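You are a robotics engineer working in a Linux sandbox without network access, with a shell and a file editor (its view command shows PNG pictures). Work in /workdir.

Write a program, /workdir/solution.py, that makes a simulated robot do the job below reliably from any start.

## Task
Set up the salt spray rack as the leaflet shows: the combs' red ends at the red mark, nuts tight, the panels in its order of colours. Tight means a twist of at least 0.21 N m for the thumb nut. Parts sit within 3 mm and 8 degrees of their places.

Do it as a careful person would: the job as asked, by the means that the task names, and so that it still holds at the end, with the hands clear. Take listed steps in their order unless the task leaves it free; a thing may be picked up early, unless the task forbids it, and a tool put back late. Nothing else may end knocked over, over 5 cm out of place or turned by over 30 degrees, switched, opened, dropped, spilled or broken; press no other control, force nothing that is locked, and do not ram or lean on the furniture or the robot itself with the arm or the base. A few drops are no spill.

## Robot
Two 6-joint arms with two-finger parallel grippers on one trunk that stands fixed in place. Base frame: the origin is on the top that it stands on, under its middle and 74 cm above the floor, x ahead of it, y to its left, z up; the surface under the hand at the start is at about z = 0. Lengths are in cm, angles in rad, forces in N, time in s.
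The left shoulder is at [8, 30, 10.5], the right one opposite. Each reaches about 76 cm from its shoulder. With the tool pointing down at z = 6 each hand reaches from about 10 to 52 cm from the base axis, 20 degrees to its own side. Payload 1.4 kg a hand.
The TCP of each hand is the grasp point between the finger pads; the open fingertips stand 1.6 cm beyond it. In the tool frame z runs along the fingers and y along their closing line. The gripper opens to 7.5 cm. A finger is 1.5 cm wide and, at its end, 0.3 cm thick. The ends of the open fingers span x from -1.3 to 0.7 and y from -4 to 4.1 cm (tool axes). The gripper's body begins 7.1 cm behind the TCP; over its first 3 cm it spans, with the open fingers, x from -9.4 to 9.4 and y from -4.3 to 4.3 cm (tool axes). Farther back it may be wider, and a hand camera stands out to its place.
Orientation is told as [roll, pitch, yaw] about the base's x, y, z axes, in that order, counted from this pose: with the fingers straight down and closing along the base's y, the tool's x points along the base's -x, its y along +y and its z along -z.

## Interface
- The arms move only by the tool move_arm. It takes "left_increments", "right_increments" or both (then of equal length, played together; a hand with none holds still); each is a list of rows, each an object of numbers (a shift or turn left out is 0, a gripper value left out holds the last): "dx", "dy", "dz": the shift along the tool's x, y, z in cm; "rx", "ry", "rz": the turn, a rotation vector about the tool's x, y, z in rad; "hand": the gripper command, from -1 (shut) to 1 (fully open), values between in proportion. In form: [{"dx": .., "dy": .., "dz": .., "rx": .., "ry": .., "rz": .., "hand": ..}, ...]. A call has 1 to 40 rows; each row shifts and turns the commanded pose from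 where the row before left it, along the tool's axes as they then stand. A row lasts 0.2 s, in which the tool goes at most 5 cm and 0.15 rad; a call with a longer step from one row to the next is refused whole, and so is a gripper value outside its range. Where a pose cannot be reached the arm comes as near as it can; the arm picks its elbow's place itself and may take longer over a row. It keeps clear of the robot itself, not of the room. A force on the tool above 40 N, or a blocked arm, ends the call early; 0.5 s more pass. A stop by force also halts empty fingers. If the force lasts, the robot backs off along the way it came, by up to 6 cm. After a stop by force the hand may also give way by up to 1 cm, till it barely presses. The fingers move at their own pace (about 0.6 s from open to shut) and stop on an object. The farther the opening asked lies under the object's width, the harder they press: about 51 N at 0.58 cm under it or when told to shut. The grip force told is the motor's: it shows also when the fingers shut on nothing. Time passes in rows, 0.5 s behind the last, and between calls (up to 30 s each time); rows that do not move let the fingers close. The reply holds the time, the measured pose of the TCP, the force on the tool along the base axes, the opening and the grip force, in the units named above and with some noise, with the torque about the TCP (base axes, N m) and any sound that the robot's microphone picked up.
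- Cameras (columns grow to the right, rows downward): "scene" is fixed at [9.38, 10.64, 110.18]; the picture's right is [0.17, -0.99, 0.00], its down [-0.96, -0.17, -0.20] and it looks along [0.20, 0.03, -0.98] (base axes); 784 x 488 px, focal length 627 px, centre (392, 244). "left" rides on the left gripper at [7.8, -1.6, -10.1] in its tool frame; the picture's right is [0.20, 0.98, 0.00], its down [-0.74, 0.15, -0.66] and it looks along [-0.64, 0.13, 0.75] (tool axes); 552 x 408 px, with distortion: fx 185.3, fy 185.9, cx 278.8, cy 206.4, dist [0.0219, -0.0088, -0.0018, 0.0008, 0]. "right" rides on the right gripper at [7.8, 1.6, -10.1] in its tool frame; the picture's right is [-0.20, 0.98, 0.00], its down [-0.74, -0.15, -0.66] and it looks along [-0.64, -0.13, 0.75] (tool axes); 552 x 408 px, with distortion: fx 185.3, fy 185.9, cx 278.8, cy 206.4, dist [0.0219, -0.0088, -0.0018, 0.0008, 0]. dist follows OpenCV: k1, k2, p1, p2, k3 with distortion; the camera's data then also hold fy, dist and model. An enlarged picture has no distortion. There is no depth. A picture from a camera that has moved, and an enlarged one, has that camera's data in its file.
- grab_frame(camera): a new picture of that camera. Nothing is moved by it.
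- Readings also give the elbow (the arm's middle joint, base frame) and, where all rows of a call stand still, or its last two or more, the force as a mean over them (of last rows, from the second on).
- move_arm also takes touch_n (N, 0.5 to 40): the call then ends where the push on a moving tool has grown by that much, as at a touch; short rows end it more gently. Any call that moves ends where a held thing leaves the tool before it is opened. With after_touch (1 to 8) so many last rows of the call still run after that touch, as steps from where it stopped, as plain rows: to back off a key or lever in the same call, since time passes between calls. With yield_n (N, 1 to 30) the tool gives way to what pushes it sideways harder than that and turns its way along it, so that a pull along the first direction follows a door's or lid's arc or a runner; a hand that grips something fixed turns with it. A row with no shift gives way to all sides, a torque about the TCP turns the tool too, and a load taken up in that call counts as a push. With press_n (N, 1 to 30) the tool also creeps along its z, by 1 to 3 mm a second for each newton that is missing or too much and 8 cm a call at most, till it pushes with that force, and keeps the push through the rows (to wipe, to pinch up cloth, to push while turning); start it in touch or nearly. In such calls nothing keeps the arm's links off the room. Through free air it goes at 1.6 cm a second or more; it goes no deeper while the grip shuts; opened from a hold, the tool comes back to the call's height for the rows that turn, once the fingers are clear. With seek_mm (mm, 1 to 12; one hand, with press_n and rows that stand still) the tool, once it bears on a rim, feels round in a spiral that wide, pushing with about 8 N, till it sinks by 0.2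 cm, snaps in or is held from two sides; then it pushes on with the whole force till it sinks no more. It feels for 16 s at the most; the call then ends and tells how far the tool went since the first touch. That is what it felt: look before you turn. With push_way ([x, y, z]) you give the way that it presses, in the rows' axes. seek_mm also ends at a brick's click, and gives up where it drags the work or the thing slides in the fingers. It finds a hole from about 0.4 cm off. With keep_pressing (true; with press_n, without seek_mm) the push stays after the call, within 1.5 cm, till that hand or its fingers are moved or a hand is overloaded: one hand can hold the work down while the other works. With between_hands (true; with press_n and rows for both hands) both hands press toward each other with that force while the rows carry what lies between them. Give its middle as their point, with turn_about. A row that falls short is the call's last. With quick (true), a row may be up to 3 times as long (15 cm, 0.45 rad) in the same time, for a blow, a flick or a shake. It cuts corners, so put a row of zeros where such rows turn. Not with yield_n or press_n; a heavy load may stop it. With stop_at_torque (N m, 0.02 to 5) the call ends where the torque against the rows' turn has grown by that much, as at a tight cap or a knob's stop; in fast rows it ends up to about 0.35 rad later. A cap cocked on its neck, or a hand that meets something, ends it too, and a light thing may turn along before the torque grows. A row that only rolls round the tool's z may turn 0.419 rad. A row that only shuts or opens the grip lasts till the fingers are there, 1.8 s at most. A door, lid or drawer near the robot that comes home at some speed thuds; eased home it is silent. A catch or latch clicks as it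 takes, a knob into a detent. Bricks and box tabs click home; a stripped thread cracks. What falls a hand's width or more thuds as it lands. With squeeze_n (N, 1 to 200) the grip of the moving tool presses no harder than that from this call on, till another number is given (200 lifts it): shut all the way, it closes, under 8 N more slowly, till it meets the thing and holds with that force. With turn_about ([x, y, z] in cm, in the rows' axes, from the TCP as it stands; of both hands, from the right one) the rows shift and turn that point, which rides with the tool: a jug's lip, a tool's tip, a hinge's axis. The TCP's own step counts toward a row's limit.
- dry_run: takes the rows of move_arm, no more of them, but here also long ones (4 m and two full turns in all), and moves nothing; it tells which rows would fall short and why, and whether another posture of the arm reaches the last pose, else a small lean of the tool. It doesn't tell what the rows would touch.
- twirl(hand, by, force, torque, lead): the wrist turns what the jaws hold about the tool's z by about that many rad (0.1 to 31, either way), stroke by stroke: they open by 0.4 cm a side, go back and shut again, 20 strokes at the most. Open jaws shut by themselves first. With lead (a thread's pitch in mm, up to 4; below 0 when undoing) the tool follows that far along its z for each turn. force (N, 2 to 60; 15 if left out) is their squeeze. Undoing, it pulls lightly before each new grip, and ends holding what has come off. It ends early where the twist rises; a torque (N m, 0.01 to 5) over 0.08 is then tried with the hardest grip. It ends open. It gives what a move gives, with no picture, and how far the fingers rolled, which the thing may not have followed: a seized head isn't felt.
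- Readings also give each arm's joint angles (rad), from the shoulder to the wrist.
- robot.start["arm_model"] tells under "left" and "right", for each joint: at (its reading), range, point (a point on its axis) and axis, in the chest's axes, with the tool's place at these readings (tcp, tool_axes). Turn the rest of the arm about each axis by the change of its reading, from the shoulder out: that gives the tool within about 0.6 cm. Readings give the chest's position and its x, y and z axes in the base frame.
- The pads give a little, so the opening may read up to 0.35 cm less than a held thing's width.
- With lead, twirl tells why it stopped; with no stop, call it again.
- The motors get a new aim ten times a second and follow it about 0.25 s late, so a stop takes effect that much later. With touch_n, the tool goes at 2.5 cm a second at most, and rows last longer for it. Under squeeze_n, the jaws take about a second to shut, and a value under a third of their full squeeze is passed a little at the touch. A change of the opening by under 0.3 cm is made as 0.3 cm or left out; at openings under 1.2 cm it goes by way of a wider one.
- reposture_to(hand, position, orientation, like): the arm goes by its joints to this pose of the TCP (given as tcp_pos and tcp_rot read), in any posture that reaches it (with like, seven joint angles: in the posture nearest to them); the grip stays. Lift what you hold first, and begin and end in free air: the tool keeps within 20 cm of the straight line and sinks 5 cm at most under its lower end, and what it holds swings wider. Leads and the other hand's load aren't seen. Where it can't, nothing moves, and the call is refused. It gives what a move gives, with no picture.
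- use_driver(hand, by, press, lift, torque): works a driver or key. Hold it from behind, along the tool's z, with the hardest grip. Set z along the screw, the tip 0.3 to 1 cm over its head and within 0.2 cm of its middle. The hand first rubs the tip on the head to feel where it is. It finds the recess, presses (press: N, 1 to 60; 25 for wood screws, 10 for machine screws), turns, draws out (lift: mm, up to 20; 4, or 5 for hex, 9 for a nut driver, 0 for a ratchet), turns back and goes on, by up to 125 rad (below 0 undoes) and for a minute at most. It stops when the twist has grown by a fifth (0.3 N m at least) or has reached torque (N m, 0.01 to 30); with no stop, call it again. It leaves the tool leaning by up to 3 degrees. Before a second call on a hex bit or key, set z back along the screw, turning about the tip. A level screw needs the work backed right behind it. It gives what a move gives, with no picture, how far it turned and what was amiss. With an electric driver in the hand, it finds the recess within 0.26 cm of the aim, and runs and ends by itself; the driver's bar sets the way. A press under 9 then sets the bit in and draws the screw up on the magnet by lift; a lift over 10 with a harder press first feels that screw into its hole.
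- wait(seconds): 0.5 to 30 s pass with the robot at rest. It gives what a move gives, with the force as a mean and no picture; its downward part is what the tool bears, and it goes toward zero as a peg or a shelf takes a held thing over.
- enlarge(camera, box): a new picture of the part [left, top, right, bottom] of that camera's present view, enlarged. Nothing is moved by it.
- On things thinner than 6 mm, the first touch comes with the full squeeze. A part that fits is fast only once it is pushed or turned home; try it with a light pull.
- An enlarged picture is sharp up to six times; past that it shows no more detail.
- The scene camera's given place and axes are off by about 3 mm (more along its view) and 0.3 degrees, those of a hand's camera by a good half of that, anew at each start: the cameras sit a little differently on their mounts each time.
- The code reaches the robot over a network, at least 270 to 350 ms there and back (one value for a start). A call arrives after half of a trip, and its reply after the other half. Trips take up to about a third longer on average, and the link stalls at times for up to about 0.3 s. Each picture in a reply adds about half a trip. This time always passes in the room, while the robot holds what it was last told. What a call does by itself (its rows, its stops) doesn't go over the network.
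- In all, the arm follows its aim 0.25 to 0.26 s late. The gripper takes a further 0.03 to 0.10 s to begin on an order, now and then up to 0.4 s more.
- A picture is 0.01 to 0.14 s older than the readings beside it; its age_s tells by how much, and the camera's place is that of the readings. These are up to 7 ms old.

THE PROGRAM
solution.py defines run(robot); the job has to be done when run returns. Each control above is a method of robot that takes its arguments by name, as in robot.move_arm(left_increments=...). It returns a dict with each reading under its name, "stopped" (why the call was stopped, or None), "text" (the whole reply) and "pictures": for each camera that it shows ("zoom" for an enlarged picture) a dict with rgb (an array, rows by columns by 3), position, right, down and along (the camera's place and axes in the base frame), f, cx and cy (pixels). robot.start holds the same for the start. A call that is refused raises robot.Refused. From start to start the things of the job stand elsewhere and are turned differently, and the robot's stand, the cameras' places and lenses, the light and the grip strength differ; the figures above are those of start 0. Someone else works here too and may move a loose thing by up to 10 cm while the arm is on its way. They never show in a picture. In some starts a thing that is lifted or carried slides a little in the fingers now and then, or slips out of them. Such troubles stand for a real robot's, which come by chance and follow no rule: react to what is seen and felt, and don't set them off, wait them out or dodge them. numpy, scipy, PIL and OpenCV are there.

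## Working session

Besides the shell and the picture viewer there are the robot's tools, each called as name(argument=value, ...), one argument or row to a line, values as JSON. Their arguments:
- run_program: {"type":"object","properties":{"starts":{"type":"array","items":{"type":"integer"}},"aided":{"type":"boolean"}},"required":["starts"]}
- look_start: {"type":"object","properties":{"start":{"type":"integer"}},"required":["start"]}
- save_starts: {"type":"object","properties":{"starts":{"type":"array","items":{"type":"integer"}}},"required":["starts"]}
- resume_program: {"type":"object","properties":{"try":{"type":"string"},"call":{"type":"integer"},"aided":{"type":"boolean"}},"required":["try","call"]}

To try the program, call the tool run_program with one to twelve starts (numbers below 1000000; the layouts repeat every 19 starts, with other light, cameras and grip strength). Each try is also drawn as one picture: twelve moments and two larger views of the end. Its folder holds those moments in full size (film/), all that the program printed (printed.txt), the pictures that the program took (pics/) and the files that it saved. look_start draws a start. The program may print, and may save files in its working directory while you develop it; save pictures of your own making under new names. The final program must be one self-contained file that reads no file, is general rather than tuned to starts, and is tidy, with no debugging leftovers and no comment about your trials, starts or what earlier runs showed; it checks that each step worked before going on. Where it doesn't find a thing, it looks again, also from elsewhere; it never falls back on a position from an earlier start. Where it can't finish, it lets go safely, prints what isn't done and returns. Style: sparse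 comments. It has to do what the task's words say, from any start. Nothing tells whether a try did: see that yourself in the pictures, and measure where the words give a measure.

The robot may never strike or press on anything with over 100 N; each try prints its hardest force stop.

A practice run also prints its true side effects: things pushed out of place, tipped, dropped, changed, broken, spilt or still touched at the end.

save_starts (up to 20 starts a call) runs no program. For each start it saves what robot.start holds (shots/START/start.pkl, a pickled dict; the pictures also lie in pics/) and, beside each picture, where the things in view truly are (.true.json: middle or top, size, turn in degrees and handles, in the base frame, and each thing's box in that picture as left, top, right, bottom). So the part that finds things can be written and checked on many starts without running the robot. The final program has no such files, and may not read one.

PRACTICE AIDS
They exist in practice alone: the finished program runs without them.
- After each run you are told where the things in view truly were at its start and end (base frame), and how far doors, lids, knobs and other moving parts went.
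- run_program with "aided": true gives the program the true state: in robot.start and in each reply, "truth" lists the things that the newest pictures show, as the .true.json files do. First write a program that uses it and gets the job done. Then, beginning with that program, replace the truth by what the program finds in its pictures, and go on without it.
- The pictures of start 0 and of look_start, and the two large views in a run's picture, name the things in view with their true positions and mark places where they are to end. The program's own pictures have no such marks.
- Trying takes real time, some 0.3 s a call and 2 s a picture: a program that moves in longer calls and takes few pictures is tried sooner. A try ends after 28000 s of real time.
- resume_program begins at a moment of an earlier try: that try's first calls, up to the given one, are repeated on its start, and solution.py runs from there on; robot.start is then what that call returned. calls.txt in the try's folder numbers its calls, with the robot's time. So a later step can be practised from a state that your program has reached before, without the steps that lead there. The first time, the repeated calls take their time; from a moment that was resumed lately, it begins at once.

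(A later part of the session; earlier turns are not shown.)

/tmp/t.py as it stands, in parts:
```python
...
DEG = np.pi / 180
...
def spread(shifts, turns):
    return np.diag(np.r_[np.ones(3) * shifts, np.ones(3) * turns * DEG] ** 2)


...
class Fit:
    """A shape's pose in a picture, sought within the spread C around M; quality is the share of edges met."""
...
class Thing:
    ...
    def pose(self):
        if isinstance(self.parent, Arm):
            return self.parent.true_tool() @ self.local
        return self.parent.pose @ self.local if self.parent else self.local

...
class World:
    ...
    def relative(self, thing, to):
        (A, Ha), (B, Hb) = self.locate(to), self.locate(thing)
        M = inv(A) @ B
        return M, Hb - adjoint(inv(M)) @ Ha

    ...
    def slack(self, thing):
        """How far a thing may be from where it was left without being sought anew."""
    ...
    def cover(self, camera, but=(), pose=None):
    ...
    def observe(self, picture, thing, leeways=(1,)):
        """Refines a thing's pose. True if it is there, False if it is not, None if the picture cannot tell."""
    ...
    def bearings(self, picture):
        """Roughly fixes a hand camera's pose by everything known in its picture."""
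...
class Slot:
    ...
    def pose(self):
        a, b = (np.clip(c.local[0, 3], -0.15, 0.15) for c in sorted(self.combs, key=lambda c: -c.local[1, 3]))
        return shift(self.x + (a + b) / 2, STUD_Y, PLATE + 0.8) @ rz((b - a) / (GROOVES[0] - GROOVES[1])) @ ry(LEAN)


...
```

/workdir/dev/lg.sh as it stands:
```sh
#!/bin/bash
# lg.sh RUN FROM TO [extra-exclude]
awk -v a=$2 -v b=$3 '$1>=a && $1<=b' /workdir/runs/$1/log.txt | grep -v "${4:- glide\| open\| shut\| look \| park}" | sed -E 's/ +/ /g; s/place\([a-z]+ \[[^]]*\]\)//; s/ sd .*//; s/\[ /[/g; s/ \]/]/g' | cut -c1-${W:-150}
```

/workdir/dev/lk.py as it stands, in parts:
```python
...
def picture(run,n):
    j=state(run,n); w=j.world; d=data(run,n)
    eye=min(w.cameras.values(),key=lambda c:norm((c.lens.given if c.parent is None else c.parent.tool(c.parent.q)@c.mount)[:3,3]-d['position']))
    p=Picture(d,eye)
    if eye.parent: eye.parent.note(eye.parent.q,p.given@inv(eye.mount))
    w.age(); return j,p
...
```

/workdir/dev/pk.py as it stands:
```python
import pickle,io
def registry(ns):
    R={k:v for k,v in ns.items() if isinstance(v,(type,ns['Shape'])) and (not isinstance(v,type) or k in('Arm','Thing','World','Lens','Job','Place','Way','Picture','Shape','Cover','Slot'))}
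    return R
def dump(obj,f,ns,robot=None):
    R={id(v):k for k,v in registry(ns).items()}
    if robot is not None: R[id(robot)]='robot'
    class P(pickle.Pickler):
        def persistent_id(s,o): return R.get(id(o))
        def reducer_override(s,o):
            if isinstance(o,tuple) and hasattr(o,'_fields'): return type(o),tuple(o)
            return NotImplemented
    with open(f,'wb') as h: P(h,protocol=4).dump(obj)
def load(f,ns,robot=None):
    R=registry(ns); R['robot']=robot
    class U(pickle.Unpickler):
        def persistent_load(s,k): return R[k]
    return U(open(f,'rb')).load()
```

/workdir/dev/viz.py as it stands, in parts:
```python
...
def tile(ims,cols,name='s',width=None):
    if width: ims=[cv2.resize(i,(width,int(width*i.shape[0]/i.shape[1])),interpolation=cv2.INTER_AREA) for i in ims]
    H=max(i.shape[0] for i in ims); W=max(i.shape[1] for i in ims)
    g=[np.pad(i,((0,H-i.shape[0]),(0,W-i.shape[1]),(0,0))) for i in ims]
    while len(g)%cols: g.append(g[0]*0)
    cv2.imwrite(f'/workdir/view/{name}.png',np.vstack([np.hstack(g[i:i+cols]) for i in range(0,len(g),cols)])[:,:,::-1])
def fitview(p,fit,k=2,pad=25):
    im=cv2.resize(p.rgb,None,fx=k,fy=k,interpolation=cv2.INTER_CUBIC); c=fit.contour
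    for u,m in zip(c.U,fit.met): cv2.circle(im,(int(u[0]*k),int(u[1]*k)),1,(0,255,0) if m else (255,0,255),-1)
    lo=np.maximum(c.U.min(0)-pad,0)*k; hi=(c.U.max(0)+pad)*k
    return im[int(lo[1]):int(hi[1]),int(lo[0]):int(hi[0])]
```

```bash
cd /workdir/dev; export OMP_NUM_THREADS=1 OPENBLAS_NUM_THREADS=1; ls ../runs | tail -4; grep -n "deliver\|TROUBLE\|STOPPED\|SOUND" ../runs/037_start36/log.txt | cut -c1-150 | tail -30
```

```text
036_start25
037_start24
037_start26
037_start36
295: 302   352s  deliver* [bar11] place(base [13.8 -3.7  2.9])
337: 338   405s  deliver* [nut9 nut10] place(base [-13.8  -3.7   4.1])
416: 446   653s    STOPPED move_arm stopped in row 21 (left hand): the torque grew by the amount asked; the commanded pose is now the measured one
440: 496   775s    STOPPED move_arm stopped in row 24 (left hand): the torque grew by the amount asked; the commanded pose is now the measured one
445: 503   786s    STOPPED move_arm stopped in row 4 (left hand): the torque grew by the amount asked; the commanded pose is now the measured one
453: 516   798s  deliver* [nut10] place(base [13.8 -3.7  4.1])
498: 563   867s    STOPPED move_arm stopped in row 7 (left hand): the torque grew by the amount asked; the commanded pose is now the measured one
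503: 629   943s    STOPPED move_arm stopped in row 4 (left hand): the torque grew by the amount asked; the commanded pose is now the measured one
508: 700  1024s    STOPPED move_arm stopped in row 4 (left hand): the torque grew by the amount asked; the commanded pose is now the measured one
515: 768  1103s    STOPPED move_arm stopped in row 3 (left hand): the torque grew by the amount asked; the commanded pose is now the measured one
520: 840  1186s    STOPPED move_arm stopped in row 4 (left hand): the torque grew by the amount asked; the commanded pose is now the measured one
525: 908  1265s    STOPPED move_arm stopped in row 4 (left hand): the torque grew by the amount asked; the commanded pose is now the measured one
532: 977  1345s    STOPPED move_arm stopped in row 4 (left hand): the torque grew by the amount asked; the commanded pose is now the measured one
537:1045  1423s    STOPPED move_arm stopped in row 5 (left hand): the torque grew by the amount asked; the commanded pose is now the measured one
542:1112  1502s    STOPPED move_arm stopped in row 5 (left hand): the torque grew by the amount asked; the commanded pose is now the measured one
549:1178  1579s    STOPPED move_arm stopped in row 4 (left hand): the torque grew by the amount asked; the commanded pose is now the measured one
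558:1217  1618s  deliver* [green panel16] place(base [ 7.62 -3.7   2.2 ])
614:1276  1707s  deliver* [black panel18] place(base [ 4.08 -3.7   2.2 ])
661:1317  1766s  deliver* [blue panel15] place(base [ 0.56 -3.7   2.2 ])
705:1355  1818s  deliver* [gold panel19] place(base [-2.95 -3.7   2.2 ])
749:1392  1869s  deliver* [red panel14] place(base [-6.45 -3.7   2.2 ])
799:1436  1931s  deliver* [silver panel17] place(base [-9.95 -3.7   2.2 ])
805:1437  1934s     travel TROUBLE no clear way for the left arm
806:1437  1934s    grasp TROUBLE no clear way for the left arm
807:1437  1934s   pick TROUBLE no clear way for the left arm
854:1476  2006s  deliver* [cylinder5 cylinder6] place(base [-7.5  5.1  1.4])
948:1570  2118s    grasp TROUBLE the cylinder is not where it was
949:1570  2118s   pick TROUBLE the cylinder is not where it was
960:1575  2123s    grasp TROUBLE the cylinder is not where it was
961:1575  2123s   pick TROUBLE the cylinder is not where it was
```

View /workdir/runs/037_start36/film.png

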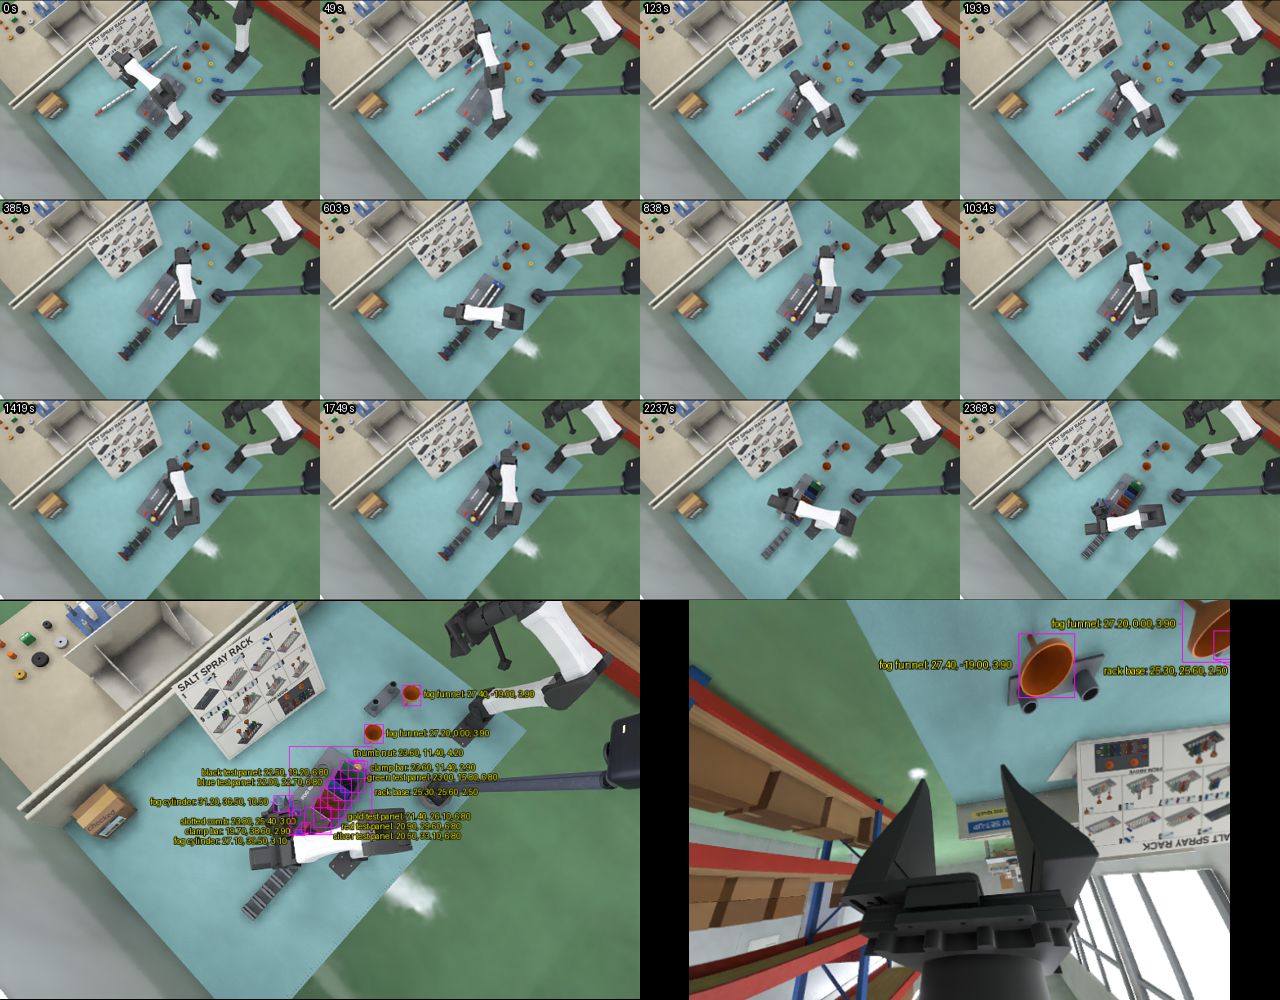

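```bash
cd /workdir/dev; ls -la --time-style=full-iso ../runs/037_start*/printed.txt; W=190 ./lg.sh 037_start36 1476 1600 'settle|look |travel|park' | cut -c1-190
```

```text
-rw-r--r-- 1 agent agent   16 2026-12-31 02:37:56.316113024 +0000 ../runs/037_start24/printed.txt
-rw-r--r-- 1 agent agent  398 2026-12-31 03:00:59.616163583 +0000 ../runs/037_start26/printed.txt
-rw-r--r-- 1 agent agent 2820 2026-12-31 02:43:28.964125182 +0000 ../runs/037_start36/printed.txt
1476 2006s look left zoom {base1:True comb7:True comb8:True nut9:True bar12:True red panel14:True silver panel17:True gold panel19:True}
1476 2006s = watch True [-0.06 -0.1 0.02] [-0.35 2.35 -0.03]
1476 2006s deliver* [cylinder5 cylinder6] 
1476 2006s plan cylinder5 [3.67 way(0.0 right f37 t23 o4.9) [place(None [9.46 9.46 0.]) [0. 0. 0.]]]
1476 2006s plan cylinder6 [0.63 way(0.3 left f11 t23 o4.9) [[0. 0. 0.]]]
1476 2006s pick* cylinder6 way(0.3 left f11 t23 o4.9)
1476 2006s park right
1476 2006s grasp cylinder6 way(0.3 left f11 t23 o4.9)
1477 2010s open 4.90 -> 4.96
1479 2015s travel left [32.83 1.77 15.2] [-49. 20. -16. -21. 11. 30.]
1480 2015s look left {leaflet0:True base1:True funnel3:True funnel4:True cylinder5:True cylinder6:True stand13:True}
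1481 2015s look left zoom {cylinder6:True}
1483 2019s glide left [34.88 0.9 10.21] [-47. 23. -10. -31. 11. 28.]
1484 2019s look left zoom {cylinder6:True}
1485 2022s glide left [35.48 0.86 8.76] [-46. 24. -8. -35. 11. 28.]
1485 2022s settle 0.75
1486 2024s shut 25 -> 2.75
1488 2027s glide left [35.55 0.99 11.39] [-46. 25. -14. -28. 11. 28.]
1488 2027s check_hold left
1488 2027s find_again left cylinder6
1489 2027s plan cylinder6 [0.43 way(0.0 left f11 t0 o0.0) [[0. 0. 0.]]]
1489 2027s insert* cylinder6  [0. 0. 0.]
1489 2027s bring left cylinder6  [0. 0. 0.]
1489 2027s park right
1491 2033s travel left [29.43 33.94 14.6] [8. -16. 23. -27. 1. -2.]
1492 2033s look left {leaflet0:True base1:True block2:True cylinder6:True comb7:True nut9:True bar12:True red panel14:True silver panel17:True gold panel19:True}
1493 2033s look left zoom {base1:True comb7:True nut9:True bar12:True red panel14:True silver panel17:True cylinder6:True}
1493 2033s = watch True [0.05 0.06 4.55] [-0.13 -0. 0.]
1495 2038s glide left [29.42 34.02 11.26] [8. -17. 31. -34. 1. -2.]
1495 2038s enter left cylinder6  .
1496 2038s look left zoom {base1:True comb7:True bar12:True red panel14:True silver panel17:True cylinder6:True}
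1496 2038s = watch True [0.03 0.04 1.22] [-0.05 0.06 -0.]
1497 2040s settle 0.65
1498 2040s look left zoom {base1:True comb7:True bar12:True red panel14:True silver panel17:True cylinder6:True}
1498 2040s = watch True [0.02 0.19 0.89] [0.53 0.05 0.]
1502 2046s settle 0.93
1504 2048s touch -0.09 [-0.02 0.03 0.42] [-1.23 0.13 0.] aim [0. 0.] [-0.02 -0.04]
1505 2048s look left zoom {base1:True comb7:True bar12:True red panel14:True silver panel17:True cylinder6:True}
1505 2048s = watch True [-0.06 -0.05 0.49] [-1.39 0.34 0.]
1505 2048s seen [-0.05 -0.09]
1509 2053s settle 0.55
1511 2055s touch -0.13 [0.05 0.15 0.37] [-1.2 0. -0.] aim [0.03 0.05] [0.01 0.07]
1512 2055s look left zoom {base1:True comb7:True bar12:True red panel14:True silver panel17:True cylinder6:True}
1512 2055s = watch True [-0.05 0. 0.42] [-1.4 0.51 -0.]
1512 2055s seen [-0.03 -0.08]
1516 2060s settle 0.56
1518 2062s touch -0.10 [0.04 0.1 0.4] [-1.46 0.04 -0.] aim [0.04 0.11] [0.04 0.13]
1519 2062s look left zoom {base1:True comb7:True bar12:True red panel14:True silver panel17:True cylinder6:True}
1519 2062s = watch True [-0.05 -0.18 0.56] [-4.1 0.3 0.]
1519 2062s seen [-0.05 -0.17]
1522 2066s settle 0.98
1524 2068s touch -0.13 [0.09 0.18 0.36] [-1.43 0.03 -0.] aim [0.03 0.17] [0.08 0.18]
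1525 2068s look left zoom {base1:True comb7:True bar12:True red panel14:True silver panel17:True cylinder6:True}
1525 2068s = watch True [-0.05 -0.17 0.55] [-4.28 0.39 -0.]
1525 2068s seen [-0.05 -0.17]
1528 2071s look left zoom {base1:True comb7:True bar12:True red panel14:True silver panel17:True cylinder6:True}
1528 2071s = watch True [-0.06 0.06 0.88] [-2.12 0.53 0.]
1532 2078s settle 0.95
1533 2078s look left zoom {base1:True comb7:True bar12:True red panel14:True silver panel17:True cylinder6:True}
1533 2078s = watch True [0.11 0.35 0.91] [0.76 0.06 -0.]
1533 2078s settle 0.39
1535 2080s touch 0.01 [0.17 0.24 0.52] [-0.94 0.06 0.] aim [0.09 0.24] [0.11 0.24]
1536 2080s look left zoom {base1:True comb7:True bar12:True red panel14:True silver panel17:True cylinder6:True}
1536 2080s = watch True [0.13 0.22 0.59] [-0.98 0.13 0.]
1536 2080s seen [0.13 0.25]
1540 2086s settle 0.77
1542 2088s touch -0.02 [-0.04 0.27 0.49] [-0.58 0.59 0.] aim [-0.05 0.2] [-0.06 0.22]
1543 2088s look left zoom {base1:True comb7:True bar12:True red panel14:True silver panel17:True cylinder6:True}
1543 2088s = watch True [-0.14 0.28 0.56] [-0.7 0.56 -0.]
1543 2088s seen [-0.14 0.29]
1548 2094s settle 0.91
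1550 2096s touch -0.04 [0.08 0.12 0.48] [-0.87 0.13 -0.] aim [0.04 0.2] [0.06 0.15]
1551 2096s look left zoom {base1:True comb7:True bar12:True red panel14:True silver panel17:True cylinder6:True}
1551 2096s = watch True [-0.03 0.11 0.57] [-1.09 0.13 -0.]
1551 2096s seen [-0.03 0.13]
1555 2102s settle 0.74
1557 2104s touch -0.55 [0.15 -0.06 -0.07] [-1.74 0.08 -0.] aim [0.14 -0.07] [0.14 -0.03]
1557 2104s push_home left cylinder6  .
1559 2105s glide left [29.27 33.95 9.93] [8. -20. 37. -40. 1. -2.]
1560 2105s look left zoom {base1:True comb7:True bar12:True red panel14:True silver panel17:True cylinder6:True}
1560 2105s = watch True [0.06 -0.07 0.03] [-0.43 -0.09 -0.]
1560 2105s leave left cylinder6 
1561 2107s let_go left cylinder6
1562 2108s open 5.65 -> 5.64
1564 2111s glide left [28.02 33.65 13.21] [8. -23. 31. -31. 1. -2.]
1565 2111s look left zoom {base1:True cylinder6:True comb7:True bar12:True red panel14:True silver panel17:True}
1565 2111s = watch True [0.06 -0.06 0.21] [-6.25 -1. 0.]
1565 2111s plan cylinder5 [5.70 way(0.1 right f37 t1 o4.9) [place(None [12.51 8.43 0.]) [0. 0. 0.]]]
1565 2111s plan cylinder6 [0.72 way(0.1 left f36 t0 o4.9) [[0. 0. 0.]]]
1565 2111s pick* cylinder6 way(0.1 left f36 t0 o4.9)
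1565 2111s park right
1565 2111s grasp cylinder6 way(0.1 left f36 t0 o4.9)
1566 2115s open 4.90 -> 4.85
1568 2118s travel left [28.46 34.1 15.75] [9. -12. 17. -18. -0. -3.]
1569 2118s look left {leaflet0:True base1:True block2:True comb7:True nut9:True bar12:True red panel14:True blue panel15:True silver panel17:True gold panel19:True}
1570 2118s look left zoom {}
1570 2118s grasp TROUBLE the cylinder is not where it was
1570 2118s pick TROUBLE the cylinder is not where it was
1570 2118s recover
1570 2118s plan cylinder5 [5.51 way(0.1 right f37 t1 o4.9) [place(None [14.46 -1.44 0.]) [0. 0. 0.]]]
1570 2118s plan cylinder6 [0.38 way(0.0 left f11 t0 o4.9) [[0. 0. 0.]]]
1570 2118s pick* cylinder6 way(0.0 left f11 t0 o4.9)
1570 2118s park right
1570 2118s grasp cylinder6 way(0.0 left f11 t0 o4.9)
1571 2121s open 4.90 -> 4.85
1573 2123s travel left [28.66 34.04 17.02] [9. -11. 13. -15. -0. -3.]
1574 2123s look left {leaflet0:True base1:True block2:True nut9:True bar12:True red panel14:True blue panel15:True silver panel17:True gold panel19:True}
1575 2123s look left zoom {cylinder6:False}
1575 2123s grasp TROUBLE the cylinder is not where it was
1575 2123s pick TROUBLE the cylinder is not where it was
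1575 2123s recover
1576 2123s look scene {leaflet0:True base1:True block2:True funnel3:True funnel4:True cylinder5:True nut9:True bar11:True bar12:True stand13:True green panel16:True silver panel17:True black
1576 2123s look_at [28. 28. 1.] 12
1576 2123s park right
1577 2128s open 7.50 -> 7.50
1579 2131s travel left [27.17 30.14 18.64] [-13. -29. 25. -22. 6. -43.]
1580 2131s look left {leaflet0:True base1:True funnel3:True funnel4:True red panel14:True blue panel15:True green panel16:True silver panel17:True black panel18:True gold panel19:True}
1581 2131s look left zoom {leaflet0:True base1:True funnel3:True red panel14:True blue panel15:True green panel16:True silver panel17:True black panel18:True gold panel19:True}
1581 2131s look_at [32. 28. 1.] 12
1581 2131s park right
1582 2134s open 7.50 -> 7.50
1584 2138s travel left [28.99 25.42 17.16] [-19. -34. 34. -38. 17. 31.]
1585 2138s look left {leaflet0:True base1:True comb7:True red panel14:True blue panel15:True silver panel17:True gold panel19:True}
1586 2138s look left zoom {leaflet0:True base1:True comb7:True red panel14:True blue panel15:True silver panel17:True black panel18:True gold panel19:True}
1586 2138s look_at [32. 36. 1.] 12
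1586 2138s park right
1587 2141s open 7.50 -> 7.50
1589 2144s travel left [23.46 39.39 14.9] [6. -11. 22. -11. 32. 22.]
1590 2144s look left {leaflet0:True base1:True block2:True comb7:True comb8:True nut9:True bar12:True red panel14:True silver panel17:True}
1591 2144s look left zoom {base1:True block2:True comb7:True comb8:True nut9:True bar12:True red panel14:True silver panel17:True}
1591 2144s plan cylinder5 [3.78 way(0.3 right f12 t0 o4.9) [place(None [17.56 3.03 0.]) [0. 0. 0.]]]
1591 2144s pick* cylinder5 way(0.3 right f12 t0 o4.9)
1591 2144s park left
1593 2150s travel left [23.7 30.09 24.4] [0. -29. 9. -8. -0. 0.]
1593 2150s grasp cylinder5 way(0.3 right f12 t0 o4.9)
1594 2152s open 4.90 -> 4.90
1596 2156s travel right [45.08 -23.51 15.64] [9. 27. -27. -13. -2. -9.]
1597 2156s look right {leaflet0:True cylinder5:True}
1598 2156s look right zoom {cylinder5:True}
1600 2160s glide right [45.81 -23.31 10.31] [10. 28. -16. -23. -2. -10.]
```

```bash
cd /workdir/dev; export OMP_NUM_THREADS=1 OPENBLAS_NUM_THREADS=1; python lk.py 037_start36 1551r 1560r 1560 1565r 1565 1569r; grep -n "^156[0-5]\|^155[5-9]" ../runs/037_start36/calls.txt | cut -c1-220
```

```text
1555:1555 2101.6 s move_arm
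1556:1556 2101.9 s dry_run
1557:1557 2103.5 s move_arm
1558:1558 2103.8 s dry_run
1559:1559 2105.4 s move_arm
1560:1560 2105.7 s enlarge
1561:1561 2107.2 s move_arm
1562:1562 2108.4 s move_arm
1563:1563 2108.7 s dry_run
1564:1564 2110.9 s move_arm
1565:1565 2111.2 s enlarge
```

View /workdir/view/s.png

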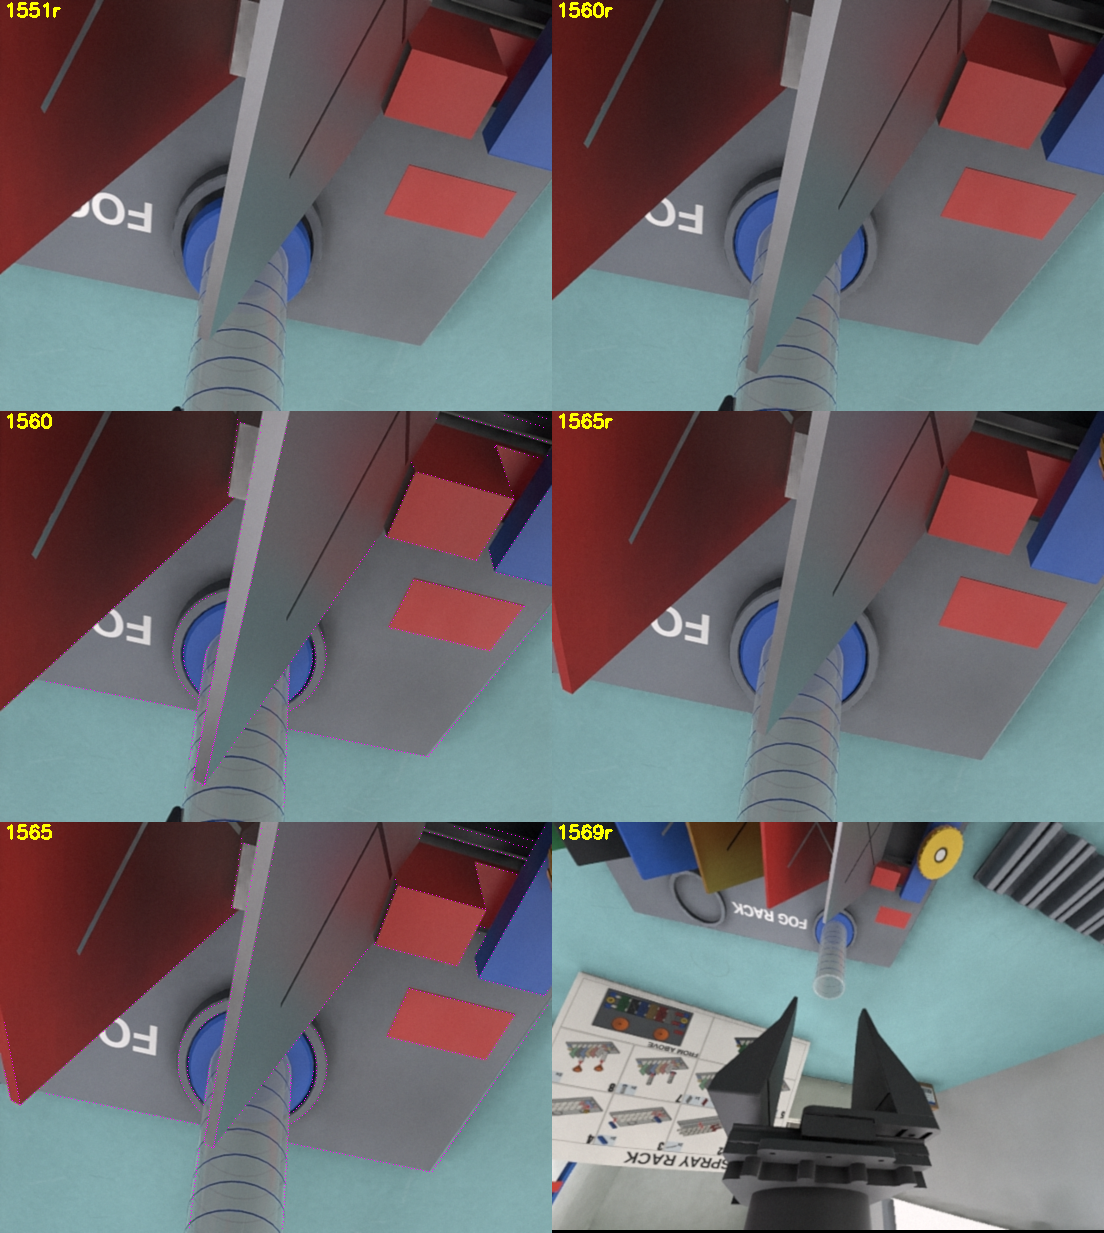

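```bash
cd /workdir; sed -n 1,235p src/p3*
```

```text
# ---------------------------------------------------------------- pictures

TABLE_TINT = np.array([-0.26, -0.01])


class Lens:
    def __init__(self, data):
        self.size = np.array(np.shape(data["rgb"])[1::-1])
        self.focal = np.array([data["f"], data.get("fy", data["f"])])
        self.centre = np.array([data["cx"], data["cy"]])
        self.distortion = data.get("dist")
        left, _, right = np.linalg.svd(np.c_[data["right"], data["down"], data["along"]])
        self.given = shift(*data["position"])
        self.given[:3, :3] = left @ right

    def pixels(self, X):
        p = X[..., :2] / np.maximum(X[..., 2:], 0.5)
        if self.distortion is not None:
            k1, k2, p1, p2, _ = self.distortion
            x, y = p[..., 0], p[..., 1]
            r2 = np.minimum(x * x + y * y, 5)
            g = 1 + k1 * r2 + k2 * r2 * r2
            p = np.stack([x * g + 2 * p1 * x * y + p2 * (r2 + 2 * x * x),
                          y * g + p1 * (r2 + 2 * y * y) + 2 * p2 * x * y], -1)
        return p * self.focal + self.centre

    def shows(self, U, border=3):
        return ((U > border) & (U < self.size - border)).all(-1)

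    def may_show(self, X):
        U = self.pixels(X[X[:, 2] > 1])
        return len(U) > 0 and (U.max(0) > 0).all() and (U.min(0) < self.size).all()


class Picture(Lens):
    def __init__(self, data, eye):
        super().__init__(data)
        self.eye, self.rgb = eye, np.asarray(data["rgb"])
        L = np.log(cv2.GaussianBlur(self.rgb.astype(np.float32), (0, 0), 0.6) + 20)
        self.shades = np.dstack([L.mean(2), 1.3 * (L[..., 0] - L[..., 1]), L[..., 2] - L[..., 1]])
        self.sort_colours()

    def sort_colours(self):
        """Maps of how well each pixel fits each colour, with the table as white balance."""
        L = np.log(cv2.GaussianBlur(self.rgb.astype(np.float32), (0, 0), 0.8) + 10)
        u, v, light = L[..., 0] - L[..., 1], L[..., 2] - L[..., 1], L[..., 1]
        table = (u < -0.14) & (u > -0.45) & (v - u > 0.13) & (np.abs(v) < 0.15) & (light > 4.2)
        if table.mean() > 0.06:
            self.eye.cast = np.array([np.median(u[table]), np.median(v[table])]) - TABLE_TINT
        level = np.median(light[table]) if table.mean() > 0.02 else np.percentile(light, 60) + 0.25
        u, v, light = u - self.eye.cast[0], v - self.eye.cast[1], light - level
        self.tints = np.dstack([u, v, light])
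        table = ramp(u, -0.09, -0.19) * ramp(np.abs(v), 0.25, 0.12) * ramp(light, -1.3, -0.8)
        red = ramp(u, 0.15, 0.4) * ramp(v + 0.4 * u, -0.1, 0.08)
        blue = ramp(v, 0.16, 0.33) * ramp(u, 0.1, -0.1)
        yellow = ramp(v, -0.25, -0.5) * ramp(u, -0.27, -0.12) * ramp(u + 0.3 * v, 0.14, 0.02)
        orange = ramp(v + 0.4 * u, 0, -0.2) * ramp(u + 0.3 * v, 0.1, 0.25)
        green = ramp(u, -0.15, -0.3) * ramp(v, -0.15, -0.28)
        white = ramp(np.hypot(u + 0.03, v + 0.03), 0.24, 0.15) * ramp(light, -0.3, -0.05)
        paint = np.maximum.reduce([red, blue, yellow, green])
        self.maps = np.stack([0 * u, 1 - table, white, ramp(light, -0.55, -0.95), red, blue, yellow, orange, paint])
        self.maps = self.maps.astype(np.float32)

    def sample(self, maps, colour, U):
        I = np.clip(U, 0, self.size - 1).astype(int)
        return maps[colour, I[..., 1], I[..., 0]]

    def tint(self, X, cover):
        """The colour at some points and a 1, both weighted by the pixels that show them."""
        X = X[(X[:, 2] > 2) & self.shows(self.pixels(X))]
        I = self.pixels(X[~cover.hides(X)]).astype(int)
        pixels = len(np.unique(I // 2, axis=0))
        return np.r_[np.median(self.tints[I[:, 1], I[:, 0]], 0), 1] * pixels if pixels > 4 else np.zeros(4)

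    def steps(self, U, N, reach, coarse=1, colour=PLAIN):
        """Strength of a change of colour along each normal, at every half (coarse) pixel."""
        shades = cv2.GaussianBlur(self.shades, (0, 0), 0.5 * coarse) if coarse > 1 else self.shades
        s = np.arange(-reach - 1, reach + 1.01, 0.5) * coarse
        along, total = np.c_[N[:, 1], -N[:, 0]], 0
        for k in (-1.2, 0, 1.2):
            Q = (U[:, None] + s[:, None] * N[:, None] + k * along[:, None] - 0.5).astype(np.float32)
            total = total + cv2.remap(shades, Q[..., 0], Q[..., 1], cv2.INTER_LINEAR, borderMode=cv2.BORDER_REPLICATE) / 3
        change = total[:, 3:-1] - total[:, 1:-3]
        inward = np.reshape(np.select([colour == LIGHTER, colour == DARKER], [1, -1], 0), (-1, 1))
        return norm(change, axis=2) * np.where(inward * change[..., 0] < 0, 0.05, 1)


def pierced(X, eye, solids, margin):
    """Which of the points cannot be seen from the eye."""
    hit = np.zeros(len(X), bool)
    for S in solids:
        a, b = X @ S[:, :3].T + S[:, 3] - margin, (eye - X) @ S[:, :3].T
        t = -a / np.where(np.abs(b) < 1e-9, 1e-9, b)
        enter, leave = np.where(b < -1e-9, t, 0).max(1), np.where(b >= -1e-9, t, 1).min(1)
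        hit |= np.maximum(enter, 0) < np.minimum(leave, 1)
    return hit


def near_rays(X, centres, radii):
    t = np.clip(X @ centres.T / (X * X).sum(1)[:, None], 0, 1)
    return norm(t[..., None] * X[:, None] - centres, axis=2) < radii


class Cover:
    """What may hide a point from a camera: shapes and balls, in the camera's frame."""

    def __init__(self, shapes, balls):
        self.shapes, self.balls = shapes, balls
        bounds = [np.vstack(shape.corners) for shape, _, _ in shapes]
        self.centres = np.array([apply(M, (V.max(0) + V.min(0))[None] / 2)[0] for V, (_, M, _) in zip(bounds, shapes)])
        self.radii = np.array([norm(np.ptp(V, axis=0)) / 2 + 1 for V in bounds])

    def hides(self, X):
        hit = near_rays(X, self.balls[:, :3], self.balls[:, 3]).any(1)
        if self.shapes:
            for close, (shape, M, margin) in zip(near_rays(X, self.centres, self.radii).T, self.shapes):
                close = close & ~hit
                if close.any():
                    back = inv(M)
                    hit[close] = pierced(apply(back, X[close]), back[:3, 3], shape.solids, margin)
        return hit


class Contour:
    """Points on the visible edges of a shape with the pose M in a picture's camera frame."""

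    def __init__(self, picture, shape, M, cover):
        eye, E = inv(M)[:3, 3], shape.edges
        front1, front2 = (((eye - E[:, :3]) * E[:, k:k + 3]).sum(1) > 0 for k in (6, 9))
        keep = np.where(E[:, 12] > 0, front1 | front2, front1 != front2)
        E, colour = E[keep], np.where(front1 & front2, PLAIN, E[:, 13])[keep].astype(int)
        a, d = E[:, :3], E[:, 3:6] - E[:, :3]
        sight = a + d / 2 - eye
        count = norm(np.cross(d, sight), axis=1) / np.maximum((sight ** 2).sum(1), 25) * picture.focal[0]
        count /= np.clip(count.sum() / 150, 1.2, 3)
        ends = np.r_[0, np.cumsum(np.minimum(count, 400))]
        u = np.arange(0.5, ends[-1])
        i = np.searchsorted(ends, u) - 1
        X = a[i] + d[i] * ((u - ends[i]) / (ends[i + 1] - ends[i]))[:, None]
        Y = apply(M, X)
        ok = (Y[:, 2] > 2) & picture.shows(picture.pixels(Y), 4)
        ok[ok] = ~pierced(X[ok], eye, shape.solids, -0.03)
        self.whole = ok.sum()
        ok[ok] = ~cover.hides(Y[ok])
        ok[np.flatnonzero(ok)[RNG.permutation(ok.sum())[900:]]] = False
        self.X, self.Y, i = X[ok], Y[ok], i[ok]
        self.U, self.colour, self.edge = picture.pixels(self.Y), colour[i], np.flatnonzero(keep)[i]
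        T = unit(picture.pixels(apply(M, self.X + 0.01 * unit(d[i]))) - self.U)
        N = np.c_[-T[:, 1], T[:, 0]]
        inward = picture.pixels(apply(M, self.X + 0.01 * E[i, 14:17])) - self.U
        self.N = N * np.where((inward * N).sum(1) < 0, -1, 1)[:, None]


def pixel_jacobian(picture, M, X):
    U = picture.pixels(apply(M, X))
    return np.stack([(picture.pixels(apply(M @ twist(1e-4 * e), X)) - U) * 1e4 for e in np.eye(6)], 2)


def align(picture, U, N, colour, J, C):
    """The twist, within the spread C, that best puts outlines around their colours."""
    used = np.flatnonzero(colour > 0)
    if len(used) < 8:
        return np.zeros(6)
    used = RNG.permutation(used)[:250]
    U, N, colour, root = U[used], N[used], colour[used], np.linalg.cholesky(C)
    J = (J[used] @ root).astype(np.float32)
    weight = 1 / np.sqrt(np.bincount(colour)[colour])
    weight /= weight.sum()
    width = np.median(np.sqrt((J ** 2).sum((1, 2)) / 2))
    Z = np.vstack([np.zeros(6), RNG.normal(size=(1200, 6)) * 1.2])
    maps, scale = picture.maps.copy(), 1.0
    while True:
        blur = max(1.2, 0.4 * width * scale)
        for c in np.unique(colour):
            maps[c] = cv2.blur(cv2.blur(picture.maps[c], (int(1.2 * blur) * 2 + 1,) * 2), (int(blur) * 2 + 1,) * 2)
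        Q = U + (Z.astype(np.float32) @ J.reshape(-1, 6).T).reshape(len(Z), -1, 2)
        contrast = picture.sample(maps, colour, Q + blur * N) - picture.sample(maps, colour, Q - blur * N)
        best = Z[np.argsort(0.002 * (Z * Z).sum(1) - contrast @ weight)[:16]]
        if width * scale < 1.0:
            return root @ best[0]
        scale *= 0.65
        Z = np.vstack([best, np.repeat(best, 24, 0) + RNG.normal(size=(384, 6)) * scale * 0.65])


def nearest_steps(strength, expected, window):
    s = (np.arange(strength.shape[1]) - strength.shape[1] // 2) * 0.5
    peak = np.zeros(strength.shape, bool)
    peak[:, 1:-1] = (strength[:, 1:-1] >= strength[:, :-2]) & (strength[:, 1:-1] > strength[:, 2:])
    score = peak * strength / (strength + 0.05) * np.exp(-0.5 * ((s - expected[:, None]) / window) ** 2)
    j, rows = np.clip(score.argmax(1), 1, len(s) - 2), np.arange(len(strength))
    a, b, c = strength[rows, j - 1], strength[rows, j], strength[rows, j + 1]
    offset = s[j] + 0.25 * np.clip((a - c) / np.minimum(a - 2 * b + c, -1e-6), -1, 1)
    return offset, np.where(score[rows, j] > 0.02, (b / (b + 0.04)) ** 2, 0)


class Fit:
    """A shape's pose in a picture, sought within the spread C around M; quality is the share of edges met."""

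    def __init__(self, picture, shape, M, C, cover, coarse=0):
        self.M, self.quality, self.contrast, self.points = M, 0.0, 0.0, 0
        total, prior = np.zeros(7), block_diag(inv(C), 0)
        blur = np.diag([0] * 6 + [1 / 0.3 ** 2])  # blur moves all edges in or out alike
        for window, scale in [(0, 1)] + [(2.5, coarse)] * (coarse > 0) + [(2.5, 1), (1.5, 1), (1.0, 1)]:
            c = Contour(picture, shape, self.M, cover)
            if len(c.X) < 15:
                return
            J = pixel_jacobian(picture, self.M, c.X)
            if shape.round:
                J[..., 5] = 0
            if window == 0:
                d = align(picture, c.U, c.N, c.colour, J, C)
            else:
                J = np.c_[(J * c.N[..., None]).sum(1) / scale, np.ones(len(J))]
                strength = picture.steps(c.U, c.N, 7, scale, c.colour)
                noise = 0.35 ** 2 + (0.015 * picture.focal[0] / scale / np.median(c.Y[:, 2])) ** 2
                d = np.r_[self.best_start(strength, J[:, :6], C, total[:6]), 0] if window == 2.5 else np.zeros(7)
                for _ in range(4):
                    offset, weight = nearest_steps(strength, J @ d, window)
                    weight = weight / (1 + ((offset - J @ d) / (0.5 * window)) ** 2)
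                    W = J.T * weight * min(1, 40 / max(weight.sum(), 1)) / noise
                    d = np.linalg.solve(W @ J + prior + blur, W @ offset - prior @ total)
            total[:6] += d[:6]
            self.M = self.M @ twist(d[:6])
        self.contour, self.points = c, len(c.X)
        miss = offset - J @ d
        self.met = (np.abs(miss) < 1) & (weight > 0.1)
        self.quality = self.met.mean()
        coloured = c.colour > 0
        if coloured.sum() > 5:
            inside, outside = (picture.sample(picture.maps, c.colour, c.U + k * c.N) for k in (2, -2))
            self.contrast = (inside - outside)[coloured].mean()
        noise = inv(W @ J + 0.01 * prior + blur)
        self.noise = noise[:6, :6]
        self.shifted = untwist(inv(M) @ self.M) + (noise @ (W @ miss - 0.01 * prior @ total - blur @ d))[:6]
```

```bash
cd /workdir/dev; export OMP_NUM_THREADS=1 OPENBLAS_NUM_THREADS=1; cat > y8.py <<'E'
from lk import *
ims=[]
for a in sys.argv[1:]:
    run,n,i=a.split(':'); j,p=picture(run,int(n)); w=j.world; t=w.things[int(i)]
    w.bearings(p); w.observe(p,w.base)
    M,H=w.relative(t,p.eye); C=2*H@w.P@H.T+spread(0.03,0.1); cover=w.cover(p.eye,[t]); slack=w.slack(t)
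    fits=[Fit(p,t.shape,M,C+k*k*slack,cover,c) for k,c in ((0,0),(1,0),(3,0),(3,4),(8,0))]
    for f in fits:
        T=inv(w.base.pose)@p.eye.pose@f.M; print(n,f.points,round(f.quality,2),round(f.contrast,2),T[:3,3],T[:2,2]/DEG)
    ims+=[fitview(p,fits[0],2),fitview(p,max(fits,key=lambda f:f.quality),2)]
tile(ims,4)
E
python y8.py 037_start36:1519:6 037_start36:1565:6
```

```text
1519 141 0.77 0.43 [-7.58  5.02  1.88] [0.67 1.97]
1519 139 0.91 0.47 [-7.57  4.95  1.96] [0.35 4.1 ]
1519 138 0.93 0.47 [-7.56  4.94  1.98] [0.27 4.49]
1519 138 0.92 0.47 [-7.56  4.94  1.98] [0.27 4.53]
1519 139 0.93 0.47 [-7.56  4.94  1.98] [0.27 4.57]
1565 143 0.76 0.51 [-7.46  5.03  1.67] [-1.23  7.23]
1565 140 0.81 0.47 [-7.46  5.04  1.64] [-1.06  6.87]
1565 147 0.78 0.51 [-7.45  5.01  1.69] [-1.12  7.33]
1565 148 0.74 0.52 [-7.46  5.03  1.67] [-1.07  7.13]
1565 146 0.79 0.52 [-7.43  4.94  1.73] [-1.92  9.86]
```

View /workdir/view/s.png

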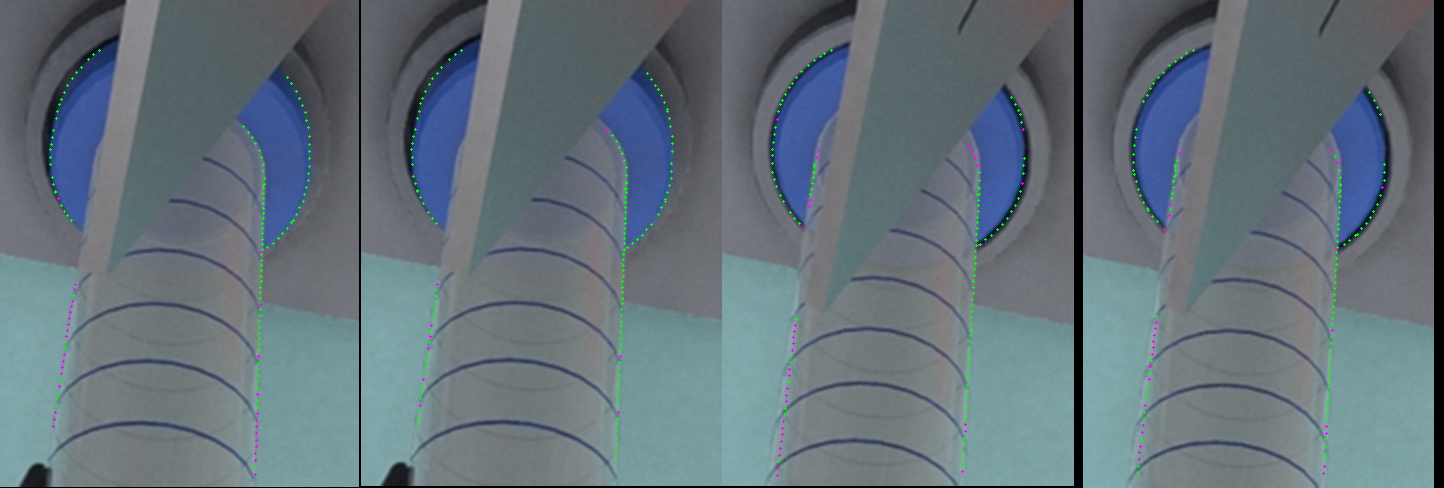

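```bash
cd /workdir/dev; export OMP_NUM_THREADS=1 OPENBLAS_NUM_THREADS=1; L=""; for r in 037_start24 037_start26 037_start36; do for n in $(grep -A1 "find_again.*cylinder" ../runs/$r/log.txt | grep find_again | awk '{print $1+1}' | head -2); do L="$L $r:$n"; done; done; echo $L; grep -h "find_again.*cylinder" ../runs/037_start2[46]/log.txt; cat > y9.py <<'E'
from lk import *
ims=[]
for a in sys.argv[1:]:
    run,n=a.split(':'); j,p=picture(run,int(n)); w=j.world; t=[a.held for a in w.arms if a.held][0]
    M,H=w.relative(t,p.eye); C=2*H@w.P@H.T+spread(0.03,0.1); cover=w.cover(p.eye,[t]); slack=w.slack(t)
    fits=[Fit(p,t.shape,M,C+k*k*slack,cover,c) for k,c in ((0,0),(1,0),(3,0),(3,4),(8,0))]
    for f in fits:
        T=inv(t.pose)@p.eye.pose@f.M; print(n,f.points,round(f.quality,2),round(f.contrast,2),T[:3,3],T[:2,2]/DEG)
    ims+=[fitview(p,fits[0],2)]
tile(ims,6)
E
python y9.py $L
```

```text
037_start24:1316 037_start24:1378 037_start26:2107 037_start26:2157 037_start36:1489 037_start36:1610
1315  1900s     find_again left cylinder5
1377  1980s     find_again right cylinder6
2106  2986s     find_again right cylinder5
2156  3054s     find_again right cylinder5
2190  3103s     find_again right cylinder6
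1316 261 0.92 0.44 [ 0.09 -0.01 -0.04] [-0.23  0.07]
1316 262 0.92 0.44 [ 0.09 -0.01 -0.04] [-0.22  0.08]
1316 261 0.92 0.45 [ 0.09 -0.01 -0.04] [-0.21  0.08]
1316 239 0.52 0.34 [-0.37 -0.11  0.33] [10.91  2.94]
1316 259 0.92 0.45 [ 0.09 -0.01 -0.05] [-0.18  0.1 ]
1378 200 0.63 0.37 [-0.03 -0.02  0.09] [-0.97  0.73]
1378 198 0.65 0.37 [-0.02 -0.02  0.09] [-1.07  0.74]
1378 200 0.64 0.36 [-0.02 -0.02  0.09] [-1.1   0.76]
1378 200 0.64 0.36 [-0.02 -0.02  0.09] [-1.1   0.76]
1378 193 0.71 0.39 [ 0.17 -0.05 -0.06] [0.1  0.75]
2107 265 0.88 0.53 [0.02 0.06 0.  ] [ 0.08 -0.56]
2107 264 0.88 0.54 [0.02 0.06 0.  ] [ 0.08 -0.56]
2107 265 0.88 0.53 [ 0.03  0.06 -0.  ] [ 0.09 -0.57]
2107 263 0.87 0.53 [ 0.03  0.06 -0.  ] [ 0.08 -0.57]
2107 263 0.87 0.53 [ 0.03  0.06 -0.  ] [ 0.08 -0.57]
2157 213 0.83 0.31 [-0.02  0.01  0.04] [-0.39 -0.08]
2157 206 0.68 0.36 [ 0.04  0.01 -0.09] [ 1.29 -0.56]
2157 196 0.52 0.42 [ 0.07  0.01 -0.29] [ 7.07 -0.72]
2157 212 0.82 0.32 [-0.02  0.01  0.04] [-0.4  -0.07]
2157 213 0.84 0.32 [-0.02  0.01  0.04] [-0.41 -0.07]
1489 280 0.72 0.45 [ 0.1  -0.06 -0.04] [-0.03  0.25]
1489 280 0.7 0.45 [ 0.09 -0.06 -0.03] [-0.04  0.25]
1489 274 0.7 0.47 [ 0.15 -0.05 -0.14] [0.97 0.57]
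1489 281 0.7 0.45 [ 0.09 -0.06 -0.03] [-0.03  0.25]
1489 279 0.73 0.45 [ 0.1  -0.06 -0.04] [-0.04  0.24]
1610 309 0.81 0.49 [0.03 0.29 0.02] [-0.13 -0.23]
1610 309 0.81 0.49 [0.03 0.29 0.02] [-0.13 -0.23]
1610 309 0.81 0.49 [0.03 0.29 0.02] [-0.13 -0.23]
1610 309 0.81 0.49 [0.03 0.29 0.02] [-0.13 -0.23]
1610 309 0.81 0.49 [0.03 0.29 0.02] [-0.15 -0.23]
```

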